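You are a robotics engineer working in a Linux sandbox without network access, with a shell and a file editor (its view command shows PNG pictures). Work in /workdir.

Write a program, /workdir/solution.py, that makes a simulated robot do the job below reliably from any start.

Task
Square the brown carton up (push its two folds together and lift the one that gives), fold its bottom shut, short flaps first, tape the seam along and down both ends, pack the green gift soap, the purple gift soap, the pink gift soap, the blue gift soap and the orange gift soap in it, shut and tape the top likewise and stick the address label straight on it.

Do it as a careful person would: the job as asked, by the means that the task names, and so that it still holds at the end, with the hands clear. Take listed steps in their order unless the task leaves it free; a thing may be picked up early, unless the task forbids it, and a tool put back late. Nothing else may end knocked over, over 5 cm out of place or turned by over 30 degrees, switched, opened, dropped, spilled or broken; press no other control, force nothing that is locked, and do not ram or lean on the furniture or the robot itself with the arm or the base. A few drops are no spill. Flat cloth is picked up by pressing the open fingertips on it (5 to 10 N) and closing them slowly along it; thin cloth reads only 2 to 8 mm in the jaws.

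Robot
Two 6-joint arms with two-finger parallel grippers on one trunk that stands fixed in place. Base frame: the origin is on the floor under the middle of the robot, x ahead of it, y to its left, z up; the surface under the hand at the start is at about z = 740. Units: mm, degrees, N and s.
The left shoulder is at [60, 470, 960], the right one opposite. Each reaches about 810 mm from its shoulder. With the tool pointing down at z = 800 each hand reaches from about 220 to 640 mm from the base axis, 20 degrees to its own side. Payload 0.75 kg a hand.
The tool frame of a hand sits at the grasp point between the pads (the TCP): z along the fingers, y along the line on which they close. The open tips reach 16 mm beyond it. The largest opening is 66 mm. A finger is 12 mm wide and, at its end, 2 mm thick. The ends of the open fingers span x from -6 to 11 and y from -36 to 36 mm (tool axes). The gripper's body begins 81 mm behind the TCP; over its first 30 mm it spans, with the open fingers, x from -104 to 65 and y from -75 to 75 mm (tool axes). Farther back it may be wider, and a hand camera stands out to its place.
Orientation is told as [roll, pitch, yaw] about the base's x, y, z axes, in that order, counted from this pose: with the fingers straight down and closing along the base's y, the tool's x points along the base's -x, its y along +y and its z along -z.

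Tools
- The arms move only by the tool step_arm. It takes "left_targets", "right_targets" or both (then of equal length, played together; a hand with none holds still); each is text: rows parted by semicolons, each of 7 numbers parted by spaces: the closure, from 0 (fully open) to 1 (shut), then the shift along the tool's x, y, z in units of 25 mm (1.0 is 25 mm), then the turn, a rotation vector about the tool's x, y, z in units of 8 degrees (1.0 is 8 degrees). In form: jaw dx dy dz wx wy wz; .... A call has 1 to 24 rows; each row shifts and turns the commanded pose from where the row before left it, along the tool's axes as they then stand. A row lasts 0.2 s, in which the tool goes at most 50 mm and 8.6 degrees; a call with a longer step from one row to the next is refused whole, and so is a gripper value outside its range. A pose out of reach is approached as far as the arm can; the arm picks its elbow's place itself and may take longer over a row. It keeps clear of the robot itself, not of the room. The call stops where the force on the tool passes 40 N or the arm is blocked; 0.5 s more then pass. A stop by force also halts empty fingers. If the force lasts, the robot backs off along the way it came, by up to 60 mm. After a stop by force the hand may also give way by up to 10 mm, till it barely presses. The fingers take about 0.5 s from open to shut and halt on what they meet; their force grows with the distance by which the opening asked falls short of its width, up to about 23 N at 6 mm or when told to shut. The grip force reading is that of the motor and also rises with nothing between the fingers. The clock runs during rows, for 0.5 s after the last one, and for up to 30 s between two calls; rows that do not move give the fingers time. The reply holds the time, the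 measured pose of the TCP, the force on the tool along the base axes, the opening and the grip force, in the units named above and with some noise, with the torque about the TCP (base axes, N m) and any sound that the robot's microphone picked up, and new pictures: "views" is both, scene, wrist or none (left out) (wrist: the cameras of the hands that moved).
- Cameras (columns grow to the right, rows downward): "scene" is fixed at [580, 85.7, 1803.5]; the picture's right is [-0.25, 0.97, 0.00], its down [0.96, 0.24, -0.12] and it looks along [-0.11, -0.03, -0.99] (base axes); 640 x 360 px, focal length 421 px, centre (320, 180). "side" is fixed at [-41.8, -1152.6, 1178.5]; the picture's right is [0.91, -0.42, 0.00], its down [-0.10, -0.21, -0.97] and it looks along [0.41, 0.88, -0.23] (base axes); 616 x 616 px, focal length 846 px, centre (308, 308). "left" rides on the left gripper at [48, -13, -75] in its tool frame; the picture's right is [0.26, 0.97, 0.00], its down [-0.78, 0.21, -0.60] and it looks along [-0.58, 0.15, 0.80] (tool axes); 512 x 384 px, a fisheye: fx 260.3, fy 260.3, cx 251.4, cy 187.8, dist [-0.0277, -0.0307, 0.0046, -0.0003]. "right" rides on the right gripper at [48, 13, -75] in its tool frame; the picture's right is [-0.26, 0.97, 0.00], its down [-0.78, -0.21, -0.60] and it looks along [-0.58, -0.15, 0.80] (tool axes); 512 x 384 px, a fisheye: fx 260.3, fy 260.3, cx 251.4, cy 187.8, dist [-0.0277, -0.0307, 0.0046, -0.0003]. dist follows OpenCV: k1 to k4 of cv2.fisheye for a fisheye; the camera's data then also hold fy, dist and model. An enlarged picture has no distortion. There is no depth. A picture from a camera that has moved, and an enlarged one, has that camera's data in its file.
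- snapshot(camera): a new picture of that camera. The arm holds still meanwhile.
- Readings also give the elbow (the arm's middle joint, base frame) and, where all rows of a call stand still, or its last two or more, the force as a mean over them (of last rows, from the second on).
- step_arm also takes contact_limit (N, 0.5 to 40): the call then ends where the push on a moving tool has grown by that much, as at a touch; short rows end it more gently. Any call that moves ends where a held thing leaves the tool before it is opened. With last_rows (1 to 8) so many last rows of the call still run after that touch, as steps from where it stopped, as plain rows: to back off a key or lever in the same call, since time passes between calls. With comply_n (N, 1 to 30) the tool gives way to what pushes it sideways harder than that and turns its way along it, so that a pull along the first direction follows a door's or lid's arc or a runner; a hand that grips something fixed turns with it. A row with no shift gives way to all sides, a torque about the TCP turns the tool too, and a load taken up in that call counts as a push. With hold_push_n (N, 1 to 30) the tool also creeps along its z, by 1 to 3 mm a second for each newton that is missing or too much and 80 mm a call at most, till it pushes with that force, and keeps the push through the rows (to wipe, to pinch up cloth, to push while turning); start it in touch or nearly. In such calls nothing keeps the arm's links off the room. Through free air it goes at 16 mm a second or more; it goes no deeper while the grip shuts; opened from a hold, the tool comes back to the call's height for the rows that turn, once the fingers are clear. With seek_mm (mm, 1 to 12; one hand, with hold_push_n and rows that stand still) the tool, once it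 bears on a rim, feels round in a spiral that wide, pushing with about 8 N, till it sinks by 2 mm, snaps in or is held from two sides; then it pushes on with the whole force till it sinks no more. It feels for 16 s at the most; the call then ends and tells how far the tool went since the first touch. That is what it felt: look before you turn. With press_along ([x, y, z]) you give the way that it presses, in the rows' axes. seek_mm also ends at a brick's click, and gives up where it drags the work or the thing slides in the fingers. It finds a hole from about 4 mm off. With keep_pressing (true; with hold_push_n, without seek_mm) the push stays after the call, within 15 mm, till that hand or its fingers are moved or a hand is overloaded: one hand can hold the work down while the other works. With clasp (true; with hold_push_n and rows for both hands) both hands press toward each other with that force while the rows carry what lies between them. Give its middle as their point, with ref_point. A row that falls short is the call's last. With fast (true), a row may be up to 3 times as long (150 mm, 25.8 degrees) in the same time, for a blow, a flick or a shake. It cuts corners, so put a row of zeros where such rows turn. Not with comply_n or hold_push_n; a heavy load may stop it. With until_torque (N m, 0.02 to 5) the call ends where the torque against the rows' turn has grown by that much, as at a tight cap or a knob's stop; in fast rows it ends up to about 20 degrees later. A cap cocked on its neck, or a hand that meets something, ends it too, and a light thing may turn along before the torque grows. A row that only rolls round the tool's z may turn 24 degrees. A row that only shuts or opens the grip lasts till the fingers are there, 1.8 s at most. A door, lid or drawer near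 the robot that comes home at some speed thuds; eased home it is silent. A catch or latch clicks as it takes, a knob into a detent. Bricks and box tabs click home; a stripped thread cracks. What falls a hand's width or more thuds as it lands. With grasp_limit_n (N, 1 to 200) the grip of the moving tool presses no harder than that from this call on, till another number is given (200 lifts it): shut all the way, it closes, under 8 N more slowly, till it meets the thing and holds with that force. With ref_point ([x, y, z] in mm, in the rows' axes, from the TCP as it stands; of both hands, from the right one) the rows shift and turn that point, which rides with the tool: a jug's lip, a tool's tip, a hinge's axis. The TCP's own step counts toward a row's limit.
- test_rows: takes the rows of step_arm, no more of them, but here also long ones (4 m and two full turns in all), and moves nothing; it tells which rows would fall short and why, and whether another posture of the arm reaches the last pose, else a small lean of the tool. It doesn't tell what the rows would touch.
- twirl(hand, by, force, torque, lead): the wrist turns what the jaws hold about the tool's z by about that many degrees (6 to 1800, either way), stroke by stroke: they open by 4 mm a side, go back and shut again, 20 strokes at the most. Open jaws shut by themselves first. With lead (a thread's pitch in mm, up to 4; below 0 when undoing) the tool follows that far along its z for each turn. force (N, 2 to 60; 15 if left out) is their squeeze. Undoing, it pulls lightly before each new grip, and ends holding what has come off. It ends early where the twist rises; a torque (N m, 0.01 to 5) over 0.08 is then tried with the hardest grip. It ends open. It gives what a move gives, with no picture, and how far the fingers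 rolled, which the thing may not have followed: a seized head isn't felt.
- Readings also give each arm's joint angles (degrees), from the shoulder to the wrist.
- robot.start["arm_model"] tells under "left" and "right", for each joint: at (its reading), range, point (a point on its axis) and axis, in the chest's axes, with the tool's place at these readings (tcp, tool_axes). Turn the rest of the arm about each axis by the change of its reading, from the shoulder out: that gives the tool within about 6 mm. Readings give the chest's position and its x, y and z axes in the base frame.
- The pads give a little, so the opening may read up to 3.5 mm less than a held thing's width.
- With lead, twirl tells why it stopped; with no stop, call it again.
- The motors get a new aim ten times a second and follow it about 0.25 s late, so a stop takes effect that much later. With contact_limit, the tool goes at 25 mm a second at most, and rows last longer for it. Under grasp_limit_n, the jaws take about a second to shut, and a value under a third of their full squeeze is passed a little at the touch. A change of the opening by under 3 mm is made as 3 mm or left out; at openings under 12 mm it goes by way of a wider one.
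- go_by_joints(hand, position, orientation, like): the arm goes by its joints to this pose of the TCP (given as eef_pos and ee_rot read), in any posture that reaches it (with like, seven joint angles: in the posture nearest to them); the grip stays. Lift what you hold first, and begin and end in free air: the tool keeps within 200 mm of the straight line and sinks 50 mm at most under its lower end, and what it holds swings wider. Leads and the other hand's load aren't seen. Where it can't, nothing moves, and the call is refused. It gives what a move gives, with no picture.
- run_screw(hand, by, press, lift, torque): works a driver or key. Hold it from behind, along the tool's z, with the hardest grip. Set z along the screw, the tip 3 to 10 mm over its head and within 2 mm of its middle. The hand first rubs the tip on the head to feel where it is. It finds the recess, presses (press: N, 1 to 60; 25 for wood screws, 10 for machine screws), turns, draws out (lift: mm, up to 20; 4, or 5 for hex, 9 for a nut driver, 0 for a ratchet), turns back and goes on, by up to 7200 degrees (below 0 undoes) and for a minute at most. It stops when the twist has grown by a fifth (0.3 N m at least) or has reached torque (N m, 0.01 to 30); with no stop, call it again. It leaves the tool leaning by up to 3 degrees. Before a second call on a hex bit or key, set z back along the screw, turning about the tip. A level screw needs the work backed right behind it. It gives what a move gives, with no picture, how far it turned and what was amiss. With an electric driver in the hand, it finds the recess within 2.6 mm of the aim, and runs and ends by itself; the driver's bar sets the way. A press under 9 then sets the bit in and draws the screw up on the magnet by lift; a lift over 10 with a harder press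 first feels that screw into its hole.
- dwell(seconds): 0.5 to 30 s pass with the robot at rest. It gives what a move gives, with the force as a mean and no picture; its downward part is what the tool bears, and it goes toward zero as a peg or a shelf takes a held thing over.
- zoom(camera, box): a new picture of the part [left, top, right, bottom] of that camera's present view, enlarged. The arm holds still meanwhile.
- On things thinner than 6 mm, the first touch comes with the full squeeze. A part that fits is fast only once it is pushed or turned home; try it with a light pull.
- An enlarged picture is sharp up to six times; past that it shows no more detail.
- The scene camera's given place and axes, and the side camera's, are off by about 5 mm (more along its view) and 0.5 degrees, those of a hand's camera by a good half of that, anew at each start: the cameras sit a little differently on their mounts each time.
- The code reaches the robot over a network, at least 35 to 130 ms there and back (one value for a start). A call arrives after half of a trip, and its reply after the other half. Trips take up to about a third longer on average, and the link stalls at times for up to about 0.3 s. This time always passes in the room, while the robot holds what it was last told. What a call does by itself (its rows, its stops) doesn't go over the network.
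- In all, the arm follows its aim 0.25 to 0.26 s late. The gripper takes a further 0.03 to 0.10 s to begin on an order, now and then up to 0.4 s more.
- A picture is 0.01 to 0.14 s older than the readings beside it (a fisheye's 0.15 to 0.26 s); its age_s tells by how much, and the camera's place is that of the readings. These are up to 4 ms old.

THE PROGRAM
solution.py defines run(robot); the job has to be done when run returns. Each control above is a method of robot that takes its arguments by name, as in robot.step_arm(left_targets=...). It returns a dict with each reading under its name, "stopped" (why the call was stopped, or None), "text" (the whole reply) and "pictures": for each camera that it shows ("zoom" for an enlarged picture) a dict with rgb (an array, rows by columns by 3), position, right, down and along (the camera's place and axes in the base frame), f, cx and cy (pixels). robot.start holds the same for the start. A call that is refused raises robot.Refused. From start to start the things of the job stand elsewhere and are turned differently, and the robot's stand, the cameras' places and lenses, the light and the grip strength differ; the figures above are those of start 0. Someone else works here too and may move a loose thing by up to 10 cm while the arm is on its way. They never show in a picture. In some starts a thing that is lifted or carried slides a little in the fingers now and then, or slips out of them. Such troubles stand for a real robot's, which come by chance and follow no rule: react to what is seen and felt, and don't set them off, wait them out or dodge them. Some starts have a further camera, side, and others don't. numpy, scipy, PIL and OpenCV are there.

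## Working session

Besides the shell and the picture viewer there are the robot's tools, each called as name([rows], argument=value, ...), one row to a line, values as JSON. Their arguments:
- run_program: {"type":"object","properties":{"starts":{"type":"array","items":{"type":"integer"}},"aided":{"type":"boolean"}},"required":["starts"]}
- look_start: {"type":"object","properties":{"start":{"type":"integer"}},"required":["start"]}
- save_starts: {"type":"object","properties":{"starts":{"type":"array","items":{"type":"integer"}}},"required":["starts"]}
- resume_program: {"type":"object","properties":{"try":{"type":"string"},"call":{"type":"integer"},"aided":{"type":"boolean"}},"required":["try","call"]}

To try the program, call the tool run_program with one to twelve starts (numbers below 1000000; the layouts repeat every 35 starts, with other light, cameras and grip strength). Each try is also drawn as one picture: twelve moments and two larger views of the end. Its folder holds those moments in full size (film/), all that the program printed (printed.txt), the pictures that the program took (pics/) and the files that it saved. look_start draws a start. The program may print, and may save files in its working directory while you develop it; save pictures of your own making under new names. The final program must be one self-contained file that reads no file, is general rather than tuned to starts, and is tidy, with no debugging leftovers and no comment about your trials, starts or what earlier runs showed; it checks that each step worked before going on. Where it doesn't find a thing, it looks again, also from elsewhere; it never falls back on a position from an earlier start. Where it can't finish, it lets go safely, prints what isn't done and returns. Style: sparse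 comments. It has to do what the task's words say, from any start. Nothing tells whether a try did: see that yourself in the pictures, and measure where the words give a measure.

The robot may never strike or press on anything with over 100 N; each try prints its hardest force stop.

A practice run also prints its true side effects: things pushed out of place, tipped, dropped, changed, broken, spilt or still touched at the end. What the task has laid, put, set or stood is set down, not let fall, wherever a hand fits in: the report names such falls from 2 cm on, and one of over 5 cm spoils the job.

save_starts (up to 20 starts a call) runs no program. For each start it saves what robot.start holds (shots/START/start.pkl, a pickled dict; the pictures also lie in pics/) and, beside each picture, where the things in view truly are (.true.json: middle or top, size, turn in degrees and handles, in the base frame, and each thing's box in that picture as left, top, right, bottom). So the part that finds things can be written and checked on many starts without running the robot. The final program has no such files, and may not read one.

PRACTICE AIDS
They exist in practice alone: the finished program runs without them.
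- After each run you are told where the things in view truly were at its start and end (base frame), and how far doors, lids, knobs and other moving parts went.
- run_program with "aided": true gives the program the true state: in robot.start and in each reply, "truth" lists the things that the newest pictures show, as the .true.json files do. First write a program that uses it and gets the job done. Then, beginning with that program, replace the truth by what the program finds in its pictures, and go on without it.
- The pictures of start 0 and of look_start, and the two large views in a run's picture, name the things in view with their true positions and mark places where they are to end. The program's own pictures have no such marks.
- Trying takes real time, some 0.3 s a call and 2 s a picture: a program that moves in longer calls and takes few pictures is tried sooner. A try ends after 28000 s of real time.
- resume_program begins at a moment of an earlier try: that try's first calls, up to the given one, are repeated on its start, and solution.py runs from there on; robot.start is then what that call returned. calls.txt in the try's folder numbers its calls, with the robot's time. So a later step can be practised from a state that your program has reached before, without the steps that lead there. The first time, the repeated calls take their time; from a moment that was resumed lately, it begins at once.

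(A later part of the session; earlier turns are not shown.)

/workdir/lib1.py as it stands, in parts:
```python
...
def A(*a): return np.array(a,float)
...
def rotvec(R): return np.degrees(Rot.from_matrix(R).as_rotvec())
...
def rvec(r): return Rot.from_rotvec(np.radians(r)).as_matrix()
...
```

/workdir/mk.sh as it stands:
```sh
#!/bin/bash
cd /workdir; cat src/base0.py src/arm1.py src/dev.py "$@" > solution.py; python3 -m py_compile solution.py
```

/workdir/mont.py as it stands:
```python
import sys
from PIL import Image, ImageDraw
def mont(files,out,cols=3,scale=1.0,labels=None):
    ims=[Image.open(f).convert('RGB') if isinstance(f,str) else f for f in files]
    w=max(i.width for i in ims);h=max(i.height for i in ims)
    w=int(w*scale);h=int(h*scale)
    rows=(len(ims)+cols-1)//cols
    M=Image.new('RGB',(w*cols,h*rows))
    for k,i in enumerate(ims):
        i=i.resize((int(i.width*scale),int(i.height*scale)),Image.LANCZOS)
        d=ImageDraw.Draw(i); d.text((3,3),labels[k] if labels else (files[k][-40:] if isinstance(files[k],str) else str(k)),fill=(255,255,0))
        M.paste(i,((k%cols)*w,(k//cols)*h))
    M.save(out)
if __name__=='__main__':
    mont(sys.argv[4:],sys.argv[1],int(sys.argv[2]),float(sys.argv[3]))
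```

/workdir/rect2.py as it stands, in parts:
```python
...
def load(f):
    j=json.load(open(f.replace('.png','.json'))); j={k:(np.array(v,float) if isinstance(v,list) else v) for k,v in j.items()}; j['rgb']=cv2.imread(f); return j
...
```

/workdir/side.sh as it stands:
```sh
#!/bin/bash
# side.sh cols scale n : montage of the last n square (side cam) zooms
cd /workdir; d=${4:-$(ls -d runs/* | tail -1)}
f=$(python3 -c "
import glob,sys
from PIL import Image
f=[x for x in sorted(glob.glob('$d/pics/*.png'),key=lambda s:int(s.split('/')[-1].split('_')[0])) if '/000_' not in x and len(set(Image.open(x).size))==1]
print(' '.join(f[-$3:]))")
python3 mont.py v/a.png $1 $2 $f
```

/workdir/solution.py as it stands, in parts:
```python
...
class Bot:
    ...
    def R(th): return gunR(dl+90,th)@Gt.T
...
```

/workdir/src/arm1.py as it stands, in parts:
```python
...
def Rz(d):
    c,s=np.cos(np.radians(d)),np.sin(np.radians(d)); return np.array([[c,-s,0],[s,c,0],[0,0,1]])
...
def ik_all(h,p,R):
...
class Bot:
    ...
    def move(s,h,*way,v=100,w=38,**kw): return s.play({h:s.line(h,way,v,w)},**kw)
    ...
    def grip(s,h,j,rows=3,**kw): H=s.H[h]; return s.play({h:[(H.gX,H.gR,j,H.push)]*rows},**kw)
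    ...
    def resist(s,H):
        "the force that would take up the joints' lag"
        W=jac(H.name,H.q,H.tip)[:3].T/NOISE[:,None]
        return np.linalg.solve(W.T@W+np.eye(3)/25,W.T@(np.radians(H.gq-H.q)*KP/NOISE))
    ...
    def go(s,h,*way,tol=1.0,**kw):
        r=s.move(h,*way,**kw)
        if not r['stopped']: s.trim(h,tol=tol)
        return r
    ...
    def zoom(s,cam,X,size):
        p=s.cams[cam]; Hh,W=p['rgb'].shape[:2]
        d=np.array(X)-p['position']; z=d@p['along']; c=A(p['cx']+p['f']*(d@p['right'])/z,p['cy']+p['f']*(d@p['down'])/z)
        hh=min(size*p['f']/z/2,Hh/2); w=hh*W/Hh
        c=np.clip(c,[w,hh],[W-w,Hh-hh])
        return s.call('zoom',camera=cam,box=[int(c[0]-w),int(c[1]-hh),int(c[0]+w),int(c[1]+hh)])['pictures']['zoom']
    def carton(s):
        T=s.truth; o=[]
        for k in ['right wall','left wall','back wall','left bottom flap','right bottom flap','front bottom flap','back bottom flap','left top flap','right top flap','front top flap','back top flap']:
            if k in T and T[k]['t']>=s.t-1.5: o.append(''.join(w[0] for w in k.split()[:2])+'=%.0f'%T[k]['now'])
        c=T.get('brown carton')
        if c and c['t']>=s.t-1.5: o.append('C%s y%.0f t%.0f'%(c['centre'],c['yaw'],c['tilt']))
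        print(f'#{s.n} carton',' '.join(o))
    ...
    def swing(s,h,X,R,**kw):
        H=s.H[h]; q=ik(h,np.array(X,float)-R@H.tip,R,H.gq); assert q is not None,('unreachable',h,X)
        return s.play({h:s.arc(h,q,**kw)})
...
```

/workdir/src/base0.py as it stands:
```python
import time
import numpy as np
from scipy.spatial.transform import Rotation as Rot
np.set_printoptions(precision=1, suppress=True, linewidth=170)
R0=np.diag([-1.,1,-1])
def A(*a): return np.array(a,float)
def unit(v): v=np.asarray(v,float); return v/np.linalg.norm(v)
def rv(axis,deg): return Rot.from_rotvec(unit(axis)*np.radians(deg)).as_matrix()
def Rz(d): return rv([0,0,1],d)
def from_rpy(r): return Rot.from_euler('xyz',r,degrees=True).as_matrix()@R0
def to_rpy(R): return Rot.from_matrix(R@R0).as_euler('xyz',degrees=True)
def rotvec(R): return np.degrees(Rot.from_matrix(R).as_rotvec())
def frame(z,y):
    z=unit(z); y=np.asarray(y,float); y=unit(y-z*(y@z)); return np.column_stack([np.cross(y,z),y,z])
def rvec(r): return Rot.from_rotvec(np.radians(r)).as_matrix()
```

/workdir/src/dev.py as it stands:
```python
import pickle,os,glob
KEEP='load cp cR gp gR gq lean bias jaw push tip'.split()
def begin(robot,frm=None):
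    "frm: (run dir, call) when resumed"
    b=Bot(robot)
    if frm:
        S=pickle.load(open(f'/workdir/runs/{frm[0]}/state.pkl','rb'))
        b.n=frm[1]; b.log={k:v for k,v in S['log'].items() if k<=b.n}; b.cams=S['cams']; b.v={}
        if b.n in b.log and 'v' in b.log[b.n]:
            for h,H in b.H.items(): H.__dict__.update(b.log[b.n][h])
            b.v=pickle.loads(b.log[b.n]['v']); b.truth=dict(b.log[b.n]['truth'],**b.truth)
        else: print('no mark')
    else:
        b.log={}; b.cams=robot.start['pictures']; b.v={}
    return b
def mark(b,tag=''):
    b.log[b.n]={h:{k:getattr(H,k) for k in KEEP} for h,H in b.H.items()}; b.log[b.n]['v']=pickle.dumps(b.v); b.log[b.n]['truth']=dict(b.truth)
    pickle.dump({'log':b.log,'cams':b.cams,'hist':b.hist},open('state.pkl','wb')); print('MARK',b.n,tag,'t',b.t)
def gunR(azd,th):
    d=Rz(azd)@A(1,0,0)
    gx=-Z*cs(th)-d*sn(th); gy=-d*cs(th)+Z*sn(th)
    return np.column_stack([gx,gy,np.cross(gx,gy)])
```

resume_program(try="049_start20", call=327, aided=true)

```text
start 20: the program ran to its end; ended at 454 s after 12 calls; force stops 0; side effects: tape gun is still touched; picture: runs/052_start20/film.png
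truly, at the start (base frame, mm): brown carton middle [478.0, 74.0, 742.0], turned -85.0 degrees; green gift soap middle [615.0, 306.0, 764.0], turned 100.0 degrees; brown carton inside top [438.0, 70.0, 818.0], turned -85.0 degrees; purple gift soap middle [602.0, 415.0, 764.0], turned 93.0 degrees; pink gift soap middle [531.0, 296.0, 764.0], turned 95.0 degrees; blue gift soap middle [517.0, 405.0, 764.0], turned 102.0 degrees; orange gift soap middle [440.0, 340.0, 764.0], turned 99.0 degrees; address label middle [372.0, -438.0, 824.0], turned -89.0 degrees; brown carton back bottom flap middle [408.0, -83.0, 751.0], turned to 0.0 degrees (shut 90.0, open 0.0); brown carton right bottom flap middle [415.0, -118.0, 744.0], turned to -0.0 degrees (shut 90.0, open 0.0); brown carton front bottom flap middle [394.0, 66.0, 742.0], turned to 0.0 degrees (shut 90.0, open 0.0); brown carton back wall middle [491.0, -76.0, 751.0], turned to 178.0 degrees (shut 90.0, open 0.0); brown carton left bottom flap middle [395.0, 101.0, 748.0], turned to 0.0 degrees (shut 90.0, open 0.0); brown carton right wall middle [495.0, -111.0, 744.0], turned to 2.0 degrees (shut 90.0, open 0.0); soap board middle [524.0, 351.0, 744.0], turned 97.0 degrees; brown carton left wall middle [474.0, 109.0, 748.0], turned to 2.0 degrees (shut 90.0, open 0.0)
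truly, at the end (base frame, mm): brown carton middle [324.0, -22.0, 861.0], turned -85.0 degrees; green gift soap middle [615.0, 306.0, 764.0], turned 100.0 degrees; brown carton inside top [400.0, -15.0, 901.0], turned -85.0 degrees; purple gift soap middle [602.0, 415.0, 764.0], turned 93.0 degrees; pink gift soap middle [531.0, 296.0, 764.0], turned 95.0 degrees; blue gift soap middle [517.0, 405.0, 764.0], turned 102.0 degrees; orange gift soap middle [440.0, 340.0, 764.0], turned 99.0 degrees; address label middle [371.0, -439.0, 824.0], turned -89.0 degrees; brown carton left bottom flap middle [393.0, 55.0, 903.0], turned to 90.8 degrees (shut 90.0, open 0.0); red tape gun middle [386.0, -56.0, 1064.0], turned -161.0 degrees; brown carton left wall middle [391.0, 93.0, 861.0], turned to 87.4 degrees (shut 90.0, open 0.0); brown carton front bottom flap middle [361.0, -19.0, 913.0], turned to 80.8 degrees (shut 90.0, open 0.0); brown carton back bottom flap middle [447.0, -18.0, 930.0], turned to 52.7 degrees (shut 90.0, open 0.0); brown carton back wall middle [477.0, -16.0, 861.0], turned to 92.6 degrees (shut 90.0, open 0.0); brown carton right bottom flap middle [408.0, -92.0, 902.0], turned to 92.3 degrees (shut 90.0, open 0.0); brown carton left top flap middle [391.0, 93.0, 782.0], turned to 0.0 degrees (shut 90.0, open 0.0)
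truly, parts that move: brown carton back bottom flap turns from 90 (shut) to 0 (open) degrees: 0 at the start, 0 to 89.4 on the way, 52.7 at the end; brown carton right bottom flap turns from 90 (shut) to 0 (open) degrees: -0 at the start, -0 to 92.3 on the way, 92.3 at the end; brown carton front bottom flap turns from 90 (shut) to 0 (open) degrees: 0 at the start, 0 to 90.4 on the way, 80.8 at the end; brown carton back wall turns from 90 (shut) to 0 (open) degrees: 178 at the start, 91.9 to 178 on the way, 92.6 at the end; brown carton left bottom flap turns from 90 (shut) to 0 (open) degrees: 0 at the start, 0 to 90.8 on the way, 90.8 at the end; brown carton right wall turns from 90 (shut) to 0 (open) degrees: 2 at the start, 2 to 2 on the way, 2 at the end; brown carton left wall turns from 90 (shut) to 0 (open) degrees: 2 at the start, 2 to 88.1 on the way, 87.4 at the end; brown carton left top flap turns from 90 (shut) to 0 (open) degrees: 0 at the start, 0 to 0 on the way, 0 at the end
NOTE 328 heard: snap
329 on u n z [  9.3 -19.  176. ] push [-0.3  3.  -6. ] res [-0.6 -4.   5.8] F [ -5.6 -12.   -6.9] gap 21.8 L [ 4.1 -2.4 14.2]
#329 carton lw=88 bw=92 lb=91 rb=92 fb=90 bb=89 lt=0 C[324.0, -24.0, 861.0] y-85 t90
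MARK 329  t 445.1
331 slack u n z [ -8.4 -12.  176.7] push [ 0.  0. -6.] res [-0.9 -2.7  5.1] F [ 6.9 14.6  3. ] gap 21.8 L [ 4.9 -2.3 13.2]
#331 carton lw=88 bw=92 lb=91 rb=92 fb=90 bb=89 lt=0 C[324.0, -24.0, 861.0] y-85 t90
MARK 331  t 446.2
333 left 4 u n z [-10.2 -12.1 176.8] push [ 0.  0. -6.] res [-1.  -2.6  5.1] F [ 6.3 16.2  4.1] gap 21.8 L [ 0.7 -0.5  5.4]
#333 carton lw=88 bw=92 lb=91 rb=92 fb=90 bb=89 lt=0 C[324.0, -24.0, 861.0] y-85 t90
335 left off u n z [-10.3 -11.9 177. ] push [ 0.  0. -6.] res [-1.  -2.6  4.6] F [ 6.3 13.6  3.9] gap 21.8 L [-0.7  0.  -6. ]
#335 carton lw=88 bw=92 lb=91 rb=92 fb=90 bb=79 lt=0 C[324.0, -24.0, 861.0] y-85 t90
NOTE 336 heard: rip
337 left off u n z [-10.3 -11.7 179.2] push [ 0.  0. -6.] res [-0.8 -2.5  4.1] F [ 5.6 12.8  4.9] gap 21.8 L [ 4.4 -2.7 -5.7]
#337 carton lw=88 bw=92 lb=91 rb=92 fb=85 bb=53 lt=0 C[324.0, -24.0, 861.0] y-85 t90
MARK 337  t 450.7
339 on u n z [ 16.   -7.5 176.4] push [ 0.  0. -6.] res [1.4 2.3 2.9] F [ -5.9 -14.3  -5.8] gap 21.7 L [ 4.4 -4.9 -4.8]
#339 carton lw=87 bw=93 lb=91 rb=92 fb=81 bb=53 lt=0 C[324.0, -22.0, 861.0] y-85 t90
```

```bash
cd /workdir && ./side.sh 3 0.6 6
```

```text
(no output)
```

View /workdir/v/a.png

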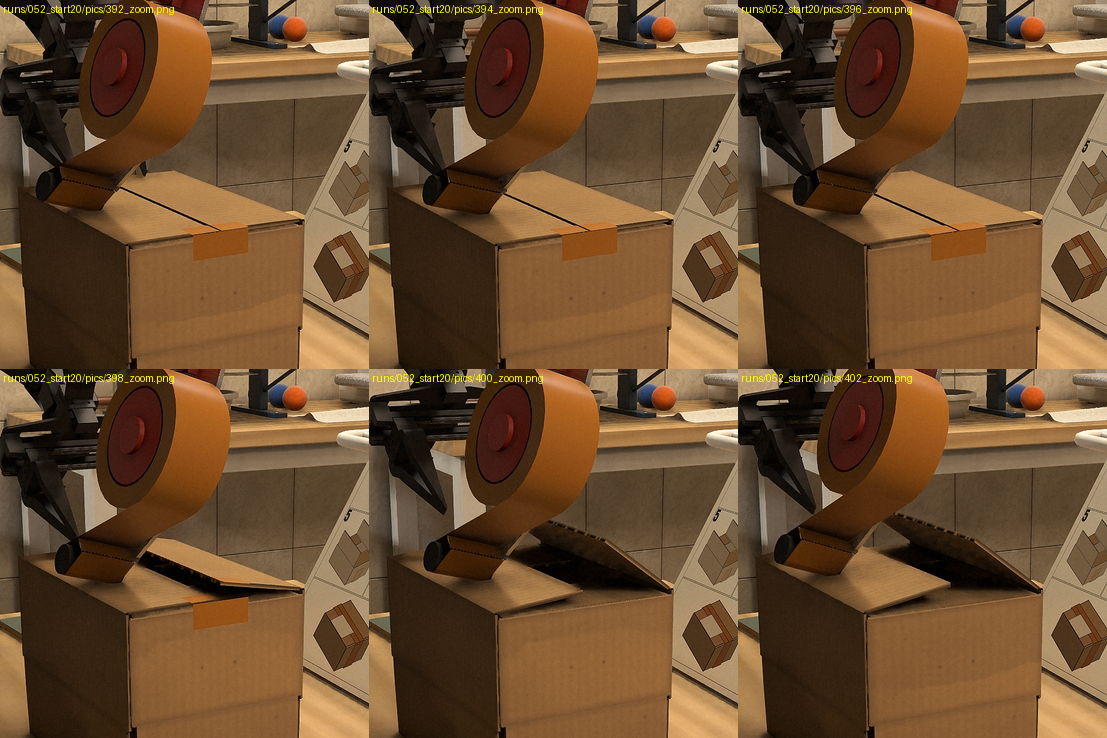

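```bash
cd /workdir && ls runs/049_start20/pics/*.png | tail -4; python3 mont.py v/a.png 2 1.0 $(ls runs/049_start20/pics/*.png | tail -3) runs/052_start20/pics/392_zoom.png
```

```text
runs/049_start20/pics/382_zoom.png
runs/049_start20/pics/384_zoom.png
runs/049_start20/pics/386_zoom.png
runs/049_start20/pics/387_zoom.png
```

View /workdir/v/a.png

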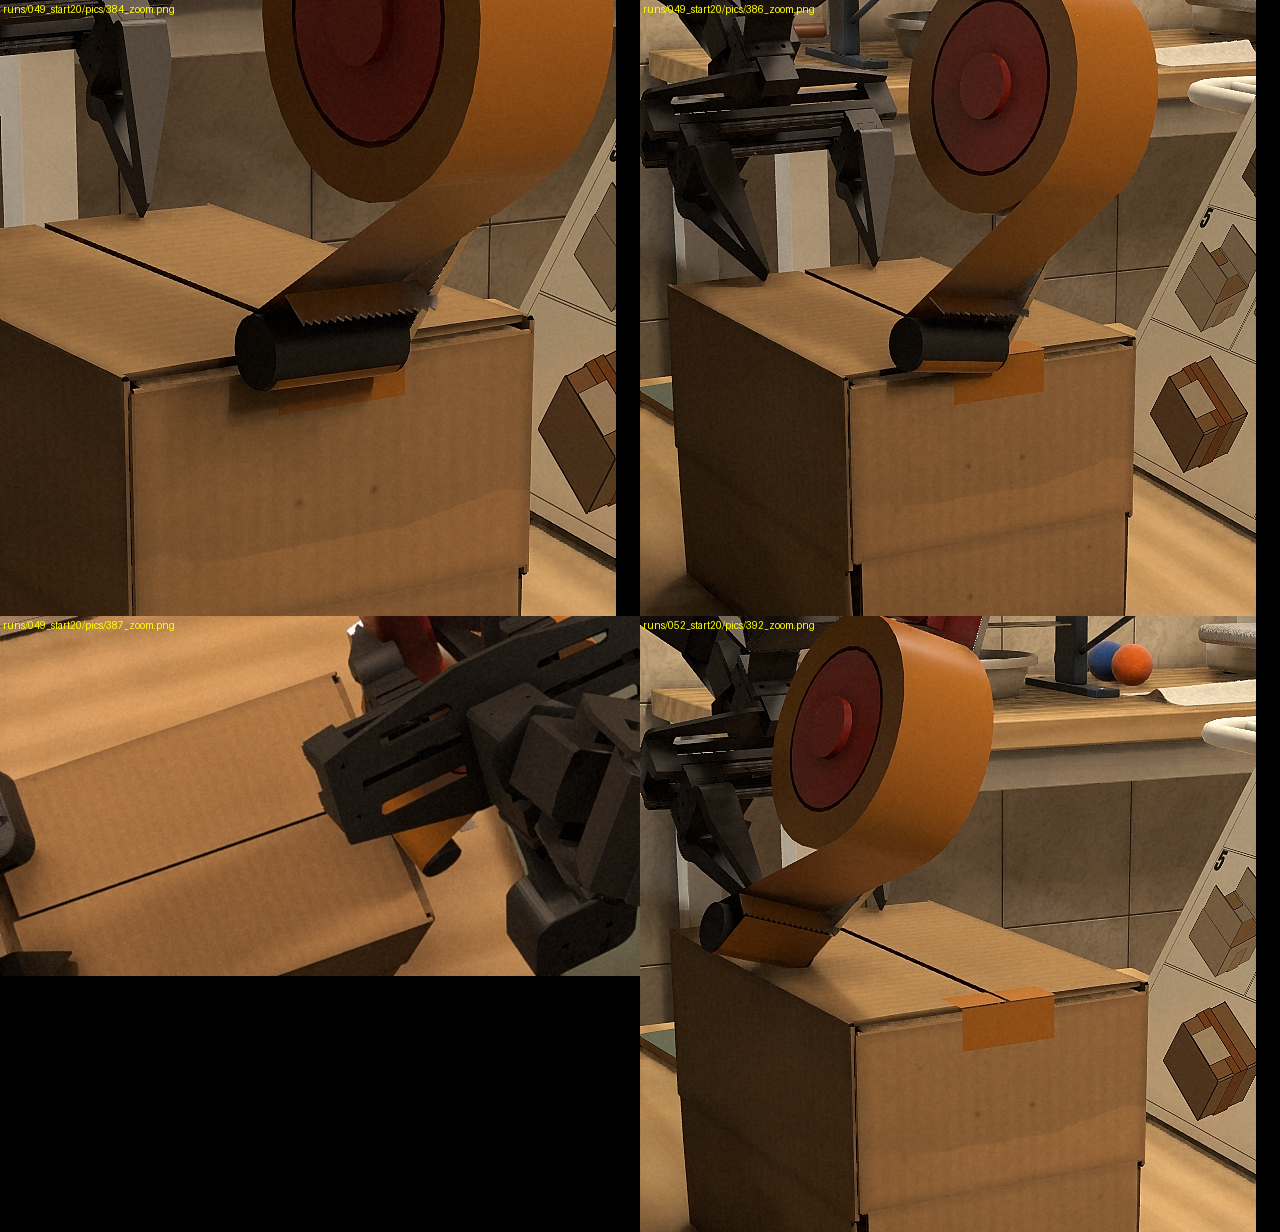

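```bash
cd /workdir
python3 - <<'EOF'
import json
for s in (0,3,8):
  for cam in ('scene','right'):
    for t in json.load(open(f'/workdir/shots/{s}/pics/000_{cam}.true.json'))['things']:
        if 'gun' in t['name'] or 'tape' in t['name']: print(s,t)
EOF
cat > src/e2.py <<'EOF'
def run(robot):
    b=begin(robot,('048_start20',311)); H=b.R; Gt=b.v['G']
    C=A(403,-22,740); dl=6; u=Rz(dl)@A(0,1,0); n=Rz(dl)@A(1,0,0)
    b.zoom('side',H.X+Z*100,400); print(b.truth['red tape gun']); G=H.R@Gt; print(G*100,H.X,H.p)
EOF
./mk.sh src/e2.py
```

```text
(no output)
```

resume_program(try="048_start20", call=311, aided=true)

```text
start 20: the program ran to its end; ended at 427 s after 1 calls; force stops 0; side effects: tape gun is still touched; parcel back bottom is still touched; parcel front bottom is still touched; picture: runs/053_start20/film.png
truly, at the start (base frame, mm): brown carton middle [478.0, 74.0, 742.0], turned -85.0 degrees; green gift soap middle [615.0, 306.0, 764.0], turned 100.0 degrees; brown carton inside top [438.0, 70.0, 818.0], turned -85.0 degrees; purple gift soap middle [602.0, 415.0, 764.0], turned 93.0 degrees; pink gift soap middle [531.0, 296.0, 764.0], turned 95.0 degrees; blue gift soap middle [517.0, 405.0, 764.0], turned 102.0 degrees; orange gift soap middle [440.0, 340.0, 764.0], turned 99.0 degrees; address label middle [372.0, -438.0, 824.0], turned -89.0 degrees; brown carton back bottom flap middle [408.0, -83.0, 751.0], turned to 0.0 degrees (shut 90.0, open 0.0); brown carton right bottom flap middle [415.0, -118.0, 744.0], turned to -0.0 degrees (shut 90.0, open 0.0); brown carton front bottom flap middle [394.0, 66.0, 742.0], turned to 0.0 degrees (shut 90.0, open 0.0); brown carton back wall middle [491.0, -76.0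, 751.0], turned to 178.0 degrees (shut 90.0, open 0.0); brown carton left bottom flap middle [395.0, 101.0, 748.0], turned to 0.0 degrees (shut 90.0, open 0.0); brown carton right wall middle [495.0, -111.0, 744.0], turned to 2.0 degrees (shut 90.0, open 0.0); soap board middle [524.0, 351.0, 744.0], turned 97.0 degrees; brown carton left wall middle [474.0, 109.0, 748.0], turned to 2.0 degrees (shut 90.0, open 0.0)
truly, at the end (base frame, mm): brown carton middle [327.0, -28.0, 861.0], turned -84.0 degrees; green gift soap middle [615.0, 306.0, 764.0], turned 100.0 degrees; brown carton inside top [403.0, -19.0, 901.0], turned -84.0 degrees; purple gift soap middle [602.0, 415.0, 764.0], turned 93.0 degrees; pink gift soap middle [531.0, 296.0, 764.0], turned 95.0 degrees; blue gift soap middle [517.0, 405.0, 764.0], turned 102.0 degrees; orange gift soap middle [440.0, 340.0, 764.0], turned 99.0 degrees; address label middle [371.0, -439.0, 824.0], turned -89.0 degrees; brown carton left bottom flap middle [394.0, 51.0, 903.0], turned to 90.8 degrees (shut 90.0, open 0.0); brown carton left wall middle [391.0, 89.0, 861.0], turned to 87.4 degrees (shut 90.0, open 0.0); red tape gun middle [426.0, -222.0, 1092.0], turned -90.0 degrees; brown carton front bottom flap middle [365.0, -24.0, 909.0], turned to 87.4 degrees (shut 90.0, open 0.0); brown carton back bottom flap middle [443.0, -21.0, 910.0], turned to 85.0 degrees (shut 90.0, open 0.0); brown carton back wall middle [480.0, -17.0, 861.0], turned to 92.6 degrees (shut 90.0, open 0.0); brown carton left top flap middle [391.0, 89.0, 782.0], turned to 0.0 degrees (shut 90.0, open 0.0); brown carton right bottom flap middle [413.0, -96.0, 902.0], turned to 92.4 degrees (shut 90.0, open 0.0)
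truly, parts that move: brown carton back bottom flap turns from 90 (shut) to 0 (open) degrees: 0 at the start, 0 to 85 on the way, 85 at the end; brown carton right bottom flap turns from 90 (shut) to 0 (open) degrees: -0 at the start, -0 to 92.4 on the way, 92.4 at the end; brown carton front bottom flap turns from 90 (shut) to 0 (open) degrees: 0 at the start, 0 to 87.4 on the way, 87.4 at the end; brown carton back wall turns from 90 (shut) to 0 (open) degrees: 178 at the start, 92.6 to 178 on the way, 92.6 at the end; brown carton left bottom flap turns from 90 (shut) to 0 (open) degrees: 0 at the start, 0 to 90.8 on the way, 90.8 at the end; brown carton right wall turns from 90 (shut) to 0 (open) degrees: 2 at the start, 2 to 2 on the way, 2 at the end; brown carton left wall turns from 90 (shut) to 0 (open) degrees: 2 at the start, 2 to 87.4 on the way, 87.4 at the end; brown carton left top flap turns from 90 (shut) to 0 (open) degrees: 0 at the start, 0 to 0 on the way, 0 at the end
{'name': 'red tape gun', 'centre': [426.0, -222.0, 1092.0], 'size': [307.0, 125.0, 58.0], 'yaw': -90.0, 'tilt': 90, 'foot_top_z': [935.0, 1248.0], 'handles': [[423.0, -201.0, 1184.0]], 't': 426.9}
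[[  -0.1   10.   -99.5]
 [   0.   -99.5  -10. ]
 [-100.    -0.     0.1]] [ 417.6 -171.1  948.6] [ 421.1 -203.9 1147.6]
```

```bash
cd /workdir && cat >> src/dev.py <<'EOF'
def true_gun(b):
    from scipy.optimize import least_squares
    g=b.truth['red tape gun']; hp=A(*g['handles'][0]); d=A(*g['centre'])-hp; G0=b.R.R@b.v['G']
    def f(r):
        G=rvec(r)@G0; return np.r_[G@A(93.5,17.5,0)-d,2*(np.degrees(np.arccos(G[2,2]))-g['tilt']),.01*r]
    G=rvec(least_squares(f,O+.01).x)@G0
    return hp+G@A(232.5,-33,0),G,rotvec(G0.T@G)
def gunlook(b,C,dl,tag,size=330,at=None):
    H=b.R; b.zoom('side',H.X+Z*40 if at is None else at,size); X,G,r=true_gun(b); M=Rz(dl).T
    f=lambda v:(M@v)[[1,0,2]]
    print(b.n,tag,'unz read',f(H.X-C),'true',f(X-C),'slip',r,'push',f(H.push),'res',f(b.resist(H)),'F',f(H.F),'gap',H.gap)
EOF
cat > src/e2.py <<'EOF'
def run(robot):
    b=begin(robot,('048_start20',311)); H=b.R; Gt=b.v['G']
    C=A(403,-22,740); dl=6; u=Rz(dl)@A(0,1,0); n=Rz(dl)@A(1,0,0)
    def look(tag): gunlook(b,C,dl,tag,280,C-u*60+Z*200)
    def P(a,z): return C+u*a+Z*z
    def R(th): return gunR(dl+90,th)@Gt.T
    b.move('left',(None,None,None,A(0,0,-15)))
    b.go('right',(P(-105,195),R(10))); look('before')
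    b.move('right',(P(-105,181),None,None,-Z*4),v=20); b.grip('right',1); look('press'); mark(b)
    for a in (-90,-75,-60,-40):
        b.move('right',(P(a,181),),v=20); look(a)
    b.carton(); mark(b)
EOF
./mk.sh src/e2.py; rm -f v/a.png
```

```text
(no output)
```

resume_program(try="048_start20", call=311, aided=true)

```text
start 20: the program ran to its end; ended at 441 s after 16 calls; force stops 0; side effects: tape gun is still touched; parcel back bottom is still touched; parcel front bottom is still touched; picture: runs/054_start20/film.png
truly, at the start (base frame, mm): brown carton middle [478.0, 74.0, 742.0], turned -85.0 degrees; green gift soap middle [615.0, 306.0, 764.0], turned 100.0 degrees; brown carton inside top [438.0, 70.0, 818.0], turned -85.0 degrees; purple gift soap middle [602.0, 415.0, 764.0], turned 93.0 degrees; pink gift soap middle [531.0, 296.0, 764.0], turned 95.0 degrees; blue gift soap middle [517.0, 405.0, 764.0], turned 102.0 degrees; orange gift soap middle [440.0, 340.0, 764.0], turned 99.0 degrees; address label middle [372.0, -438.0, 824.0], turned -89.0 degrees; brown carton back bottom flap middle [408.0, -83.0, 751.0], turned to 0.0 degrees (shut 90.0, open 0.0); brown carton right bottom flap middle [415.0, -118.0, 744.0], turned to -0.0 degrees (shut 90.0, open 0.0); brown carton front bottom flap middle [394.0, 66.0, 742.0], turned to 0.0 degrees (shut 90.0, open 0.0); brown carton back wall middle [491.0, -76.0, 751.0], turned to 178.0 degrees (shut 90.0, open 0.0); brown carton left bottom flap middle [395.0, 101.0, 748.0], turned to 0.0 degrees (shut 90.0, open 0.0); brown carton right wall middle [495.0, -111.0, 744.0], turned to 2.0 degrees (shut 90.0, open 0.0); soap board middle [524.0, 351.0, 744.0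], turned 97.0 degrees; brown carton left wall middle [474.0, 109.0, 748.0], turned to 2.0 degrees (shut 90.0, open 0.0)
truly, at the end (base frame, mm): brown carton middle [327.0, -28.0, 861.0], turned -84.0 degrees; green gift soap middle [615.0, 306.0, 764.0], turned 100.0 degrees; brown carton inside top [403.0, -19.0, 901.0], turned -84.0 degrees; purple gift soap middle [602.0, 415.0, 764.0], turned 93.0 degrees; pink gift soap middle [531.0, 296.0, 764.0], turned 95.0 degrees; blue gift soap middle [517.0, 405.0, 764.0], turned 102.0 degrees; orange gift soap middle [440.0, 340.0, 764.0], turned 99.0 degrees; address label middle [371.0, -439.0, 824.0], turned -89.0 degrees; brown carton left bottom flap middle [394.0, 51.0, 903.0], turned to 90.8 degrees (shut 90.0, open 0.0); brown carton left wall middle [391.0, 89.0, 861.0], turned to 87.4 degrees (shut 90.0, open 0.0); red tape gun middle [409.0, -87.0, 1069.0], turned -88.0 degrees; brown carton front bottom flap middle [365.0, -24.0, 907.0], turned to 90.3 degrees (shut 90.0, open 0.0); brown carton back bottom flap middle [442.0, -21.0, 907.0], turned to 90.4 degrees (shut 90.0, open 0.0); brown carton back wall middle [480.0, -17.0, 861.0], turned to 92.6 degrees (shut 90.0, open 0.0); brown carton left top flap middle [391.0, 89.0, 782.0], turned to 0.0 degrees (shut 90.0, open 0.0); brown carton right bottom flap middle [413.0, -96.0, 902.0], turned to 92.4 degrees (shut 90.0, open 0.0)
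truly, parts that move: brown carton back bottom flap turns from 90 (shut) to 0 (open) degrees: 0 at the start, 0 to 90.4 on the way, 90.4 at the end; brown carton right bottom flap turns from 90 (shut) to 0 (open) degrees: -0 at the start, -0 to 92.4 on the way, 92.4 at the end; brown carton front bottom flap turns from 90 (shut) to 0 (open) degrees: 0 at the start, 0 to 90.3 on the way, 90.3 at the end; brown carton back wall turns from 90 (shut) to 0 (open) degrees: 178 at the start, 92.6 to 178 on the way, 92.6 at the end; brown carton left bottom flap turns from 90 (shut) to 0 (open) degrees: 0 at the start, 0 to 90.8 on the way, 90.8 at the end; brown carton right wall turns from 90 (shut) to 0 (open) degrees: 2 at the start, 2 to 2 on the way, 2 at the end; brown carton left wall turns from 90 (shut) to 0 (open) degrees: 2 at the start, 2 to 87.4 on the way, 87.4 at the end; brown carton left top flap turns from 90 (shut) to 0 (open) degrees: 0 at the start, 0 to 0 on the way, 0 at the end
316 before unz read [-104.6   -1.2  193.7] true [-110.    -1.2  198.7] slip [-3.2 -0.1  2. ] push [0. 0. 0.] res [-0.2 -0.6  1.6] F [-1.   0.1 -1. ] gap 21.7
319 press unz read [-100.6   -6.1  178.6] true [-105.4   -7.2  183.6] slip [-4.  -0.3  1.8] push [ 0.  0. -4.] res [0.  0.1 3. ] F [12.6  8.4  3.3] gap 21.7
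MARK 319  t 434.2
NOTE 320 heard: rip
321 -90 unz read [-88.8  -3.8 178.4] true [-95.5  -2.1 182.7] slip [-1.5  0.2  2.4] push [ 0.  0. -4.] res [ 0.1 -0.6  3.9] F [-9.7 -6.1 -5.3] gap 21.7
NOTE 322 heard: rip
323 -75 unz read [-74.2  -4.  178.5] true [-81.3  -2.6 182.7] slip [-1.4  0.1  2.3] push [ 0.  0. -4.] res [ 0.2 -0.3  3.1] F [-10.8  -5.9  -5.6] gap 21.7
325 -60 unz read [-59.1  -4.1 178.5] true [-65.3  -3.  182.7] slip [-1.3  0.   2.2] push [ 0.  0. -4.] res [-0.2 -0.8  3.6] F [-10.9  -5.4  -6.8] gap 21.7
NOTE 326 heard: rip
327 -40 unz read [-38.   -5.4 178.5] true [-44.1  -3.8 182.7] slip [-1.4  0.2  2.3] push [ 0.  0. -4.] res [-0.5 -0.7  3.1] F [-13.3  -7.4  -6.2] gap 21.7
#327 carton lw=87 bw=93 lb=91 rb=92 fb=90 bb=90 lt=0 C[327.0, -28.0, 861.0] y-84 t90
MARK 327  t 440.4
```

```bash
cd /workdir && ./side.sh 3 0.6 6
```

```text
(no output)
```

View /workdir/v/a.png

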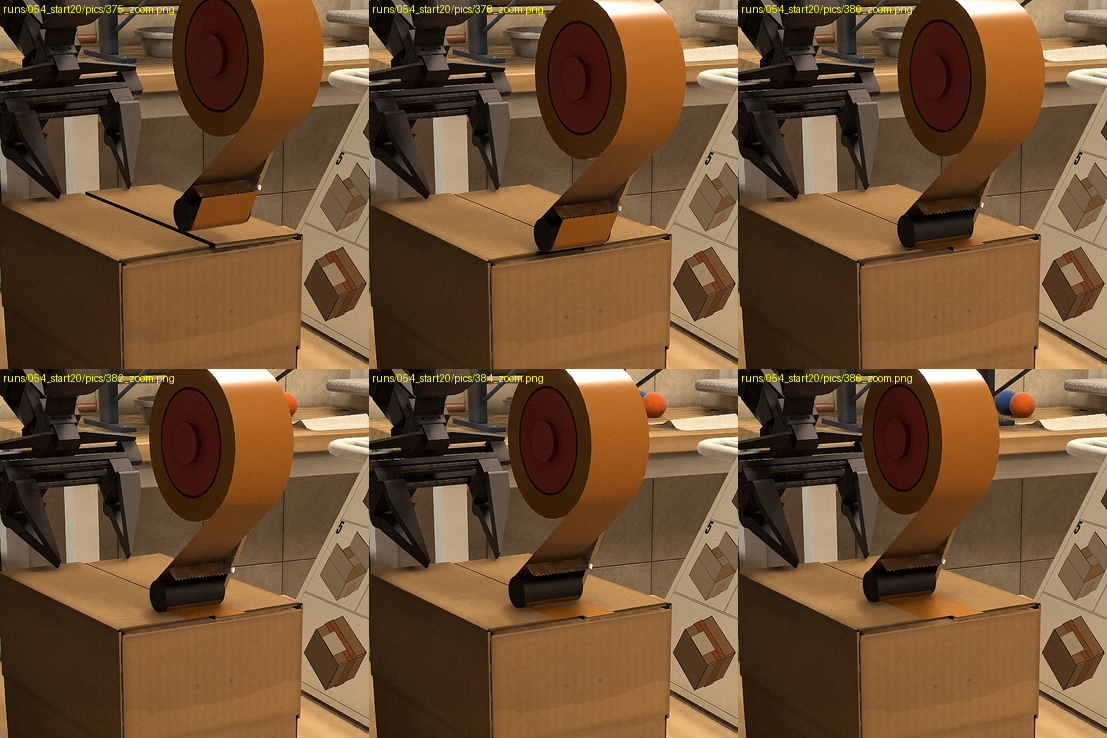

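```bash
cd /workdir
cat > src/e2.py <<'EOF'
def run(robot):
    b=begin(robot,('048_start20',311)); H=b.R; Gt=b.v['G']
    C=A(403,-22,740); dl=6; u=Rz(dl)@A(0,1,0); n=Rz(dl)@A(1,0,0)
    def look(tag): gunlook(b,C,dl,tag,280,C-u*100+Z*180)
    def P(a,z): return C+u*a+Z*z+n*4
    def R(th): return gunR(dl+90,th)@Gt.T
    b.move('left',(None,None,None,A(0,0,-17)))
    b.go('right',(P(-145,195),R(-5)),(P(-145,115),)); b.carton(); mark(b)
    b.move('right',(P(-120,115),None,None,u*4),v=20); b.grip('right',1); look('press')
    for z in (128,138,148,158,168):
        b.move('right',(P(-120,z),),v=20); look(z)
    b.carton(); mark(b)
EOF
./mk.sh src/e2.py; rm -f v/a.png
```

```text
(no output)
```

resume_program(try="048_start20", call=311, aided=true)

```text
start 20: the program ran to its end; ended at 442 s after 17 calls; force stops 0; side effects: tape gun is still touched; parcel back bottom is still touched; parcel front bottom is still touched; picture: runs/055_start20/film.png
truly, at the start (base frame, mm): brown carton middle [478.0, 74.0, 742.0], turned -85.0 degrees; green gift soap middle [615.0, 306.0, 764.0], turned 100.0 degrees; brown carton inside top [438.0, 70.0, 818.0], turned -85.0 degrees; purple gift soap middle [602.0, 415.0, 764.0], turned 93.0 degrees; pink gift soap middle [531.0, 296.0, 764.0], turned 95.0 degrees; blue gift soap middle [517.0, 405.0, 764.0], turned 102.0 degrees; orange gift soap middle [440.0, 340.0, 764.0], turned 99.0 degrees; address label middle [372.0, -438.0, 824.0], turned -89.0 degrees; brown carton back bottom flap middle [408.0, -83.0, 751.0], turned to 0.0 degrees (shut 90.0, open 0.0); brown carton right bottom flap middle [415.0, -118.0, 744.0], turned to -0.0 degrees (shut 90.0, open 0.0); brown carton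 front bottom flap middle [394.0, 66.0, 742.0], turned to 0.0 degrees (shut 90.0, open 0.0); brown carton back wall middle [491.0, -76.0, 751.0], turned to 178.0 degrees (shut 90.0, open 0.0); brown carton left bottom flap middle [395.0, 101.0, 748.0], turned to 0.0 degrees (shut 90.0, open 0.0); brown carton right wall middle [495.0, -111.0, 744.0], turned to 2.0 degrees (shut 90.0, open 0.0); soap board middle [524.0, 351.0, 744.0], turned 97.0 degrees; brown carton left wall middle [474.0, 109.0, 748.0], turned to 2.0 degrees (shut 90.0, open 0.0)
truly, at the end (base frame, mm): brown carton middle [327.0, -27.0, 862.0], turned -84.0 degrees; green gift soap middle [615.0, 306.0, 764.0], turned 100.0 degrees; brown carton inside top [403.0, -19.0, 901.0], turned -84.0 degrees; purple gift soap middle [602.0, 415.0, 764.0], turned 93.0 degrees; pink gift soap middle [531.0, 296.0, 764.0], turned 95.0 degrees; blue gift soap middle [517.0, 405.0, 764.0], turned 102.0 degrees; orange gift soap middle [440.0, 340.0, 764.0], turned 99.0 degrees; address label middle [371.0, -439.0, 824.0], turned -89.0 degrees; brown carton left bottom flap middle [394.0, 51.0, 903.0], turned to 90.8 degrees (shut 90.0, open 0.0); brown carton left wall middle [391.0, 89.0, 861.0], turned to 87.4 degrees (shut 90.0, open 0.0); red tape gun middle [422.0, -200.0, 1040.0], turned 154.0 degrees; brown carton front bottom flap middle [365.0, -23.0, 907.0], turned to 90.3 degrees (shut 90.0, open 0.0); brown carton back bottom flap middle [442.0, -21.0, 908.0], turned to 89.0 degrees (shut 90.0, open 0.0); brown carton back wall middle [480.0, -17.0, 862.0], turned to 92.6 degrees (shut 90.0, open 0.0); brown carton left top flap middle [391.0, 89.0, 781.0], turned to 0.0 degrees (shut 90.0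, open 0.0); brown carton right bottom flap middle [413.0, -95.0, 902.0], turned to 92.4 degrees (shut 90.0, open 0.0)
truly, parts that move: brown carton back bottom flap turns from 90 (shut) to 0 (open) degrees: 0 at the start, 0 to 89 on the way, 89 at the end; brown carton right bottom flap turns from 90 (shut) to 0 (open) degrees: -0 at the start, -0 to 92.4 on the way, 92.4 at the end; brown carton front bottom flap turns from 90 (shut) to 0 (open) degrees: 0 at the start, 0 to 90.3 on the way, 90.3 at the end; brown carton back wall turns from 90 (shut) to 0 (open) degrees: 178 at the start, 92.6 to 178 on the way, 92.6 at the end; brown carton left bottom flap turns from 90 (shut) to 0 (open) degrees: 0 at the start, 0 to 90.8 on the way, 90.8 at the end; brown carton right wall turns from 90 (shut) to 0 (open) degrees: 2 at the start, 2 to 2 on the way, 2 at the end; brown carton left wall turns from 90 (shut) to 0 (open) degrees: 2 at the start, 2 to 87.4 on the way, 87.4 at the end; brown carton left top flap turns from 90 (shut) to 0 (open) degrees: 0 at the start, 0 to 0 on the way, 0 at the end
#315 carton lw=87 bw=93 lb=91 rb=92 fb=90 bb=89 lt=0 C[327.0, -28.0, 861.0] y-84 t90
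MARK 315  t 431.8
318 press unz read [-113.    -1.3  113.4] true [-127.1   -5.6  112.5] slip [-7.1 -0.7  4.5] push [4. 0. 0.] res [-0.4  0.6  4.9] F [-11.6  -6.3  -6.1] gap 21.8
320 128 unz read [-110.5   -3.4  124.4] true [-124.9   -0.4  123.5] slip [0.2 0.2 4.8] push [4. 0. 0.] res [-1.5 -0.3  7.3] F [  0.9   3.3 -11.5] gap 21.8
322 138 unz read [-110.2   -2.9  133.2] true [-128.1   -2.3  131.1] slip [-3.1  0.   5.6] push [4. 0. 0.] res [-2.3 -1.5  8. ] F [  0.3   4.7 -11.8] gap 21.8
324 148 unz read [-110.2   -4.   143.8] true [-127.6   -3.4  142.1] slip [-3.3 -0.1  5.5] push [4. 0. 0.] res [-2.4 -1.3  5.1] F [ -1.4   4.1 -11.3] gap 21.8
326 158 unz read [-110.1   -4.1  155.1] true [-127.6   -3.4  153.1] slip [-3.2 -0.1  5.5] push [4. 0. 0.] res [-1.8 -0.4  4.6] F [ -1.9   3.5 -11.2] gap 21.8
328 168 unz read [-109.2   -6.4  163.6] true [-126.1   -2.   162.1] slip [1.  0.4 5.4] push [4. 0. 0.] res [-1.3  0.3  6.5] F [ -0.7   2.9 -11.2] gap 21.8
#328 carton lw=87 bw=93 lb=91 rb=92 fb=90 bb=89 lt=0 C[327.0, -27.0, 862.0] y-84 t90
MARK 328  t 441.8
```

```bash
cd /workdir && ./side.sh 3 0.6 6
```

```text
(no output)
```

View /workdir/v/a.png

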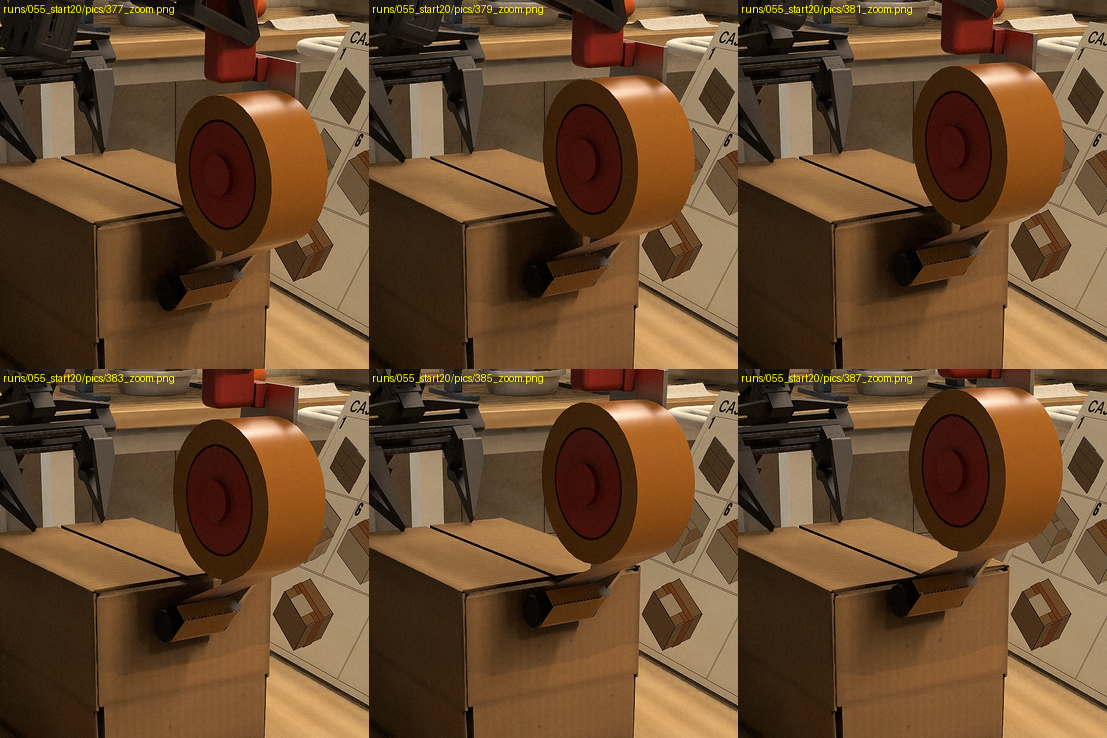

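```bash
cd /workdir && cat > src/e2.py <<'EOF'
def run(robot):
    b=begin(robot,('055_start20',315)); H=b.R; Gt=b.v['G']
    C=A(403,-22,740); dl=6; u=Rz(dl)@A(0,1,0); n=Rz(dl)@A(1,0,0)
    def look(tag): gunlook(b,C,dl,tag,280,C-u*120+Z*160)
    def P(a,z): return C+u*a+Z*z+n*2
    def R(th): return gunR(dl+90,th)@Gt.T
    for th in (-20,-30,-40,-50,-60,-70,-80): print(th,ik_all('right',P(-125,125)-R(th)@H.tip,R(th)))
    b.move('right',(P(-175,115),),(P(-175,250),))
    b.swing('right',P(-175,250),R(-55)); print(H.q)
    b.go('right',(P(-150,115),)); look('near'); mark(b)
    b.move('right',(P(-120,115),None,None,u*4),v=20); b.grip('right',1); look('press')
    for z in (125,135,145):
        b.move('right',(P(-120,z),),v=20); look(z)
    b.carton(); mark(b)
EOF
./mk.sh src/e2.py; rm -f v/a.png
```

```text
(no output)
```

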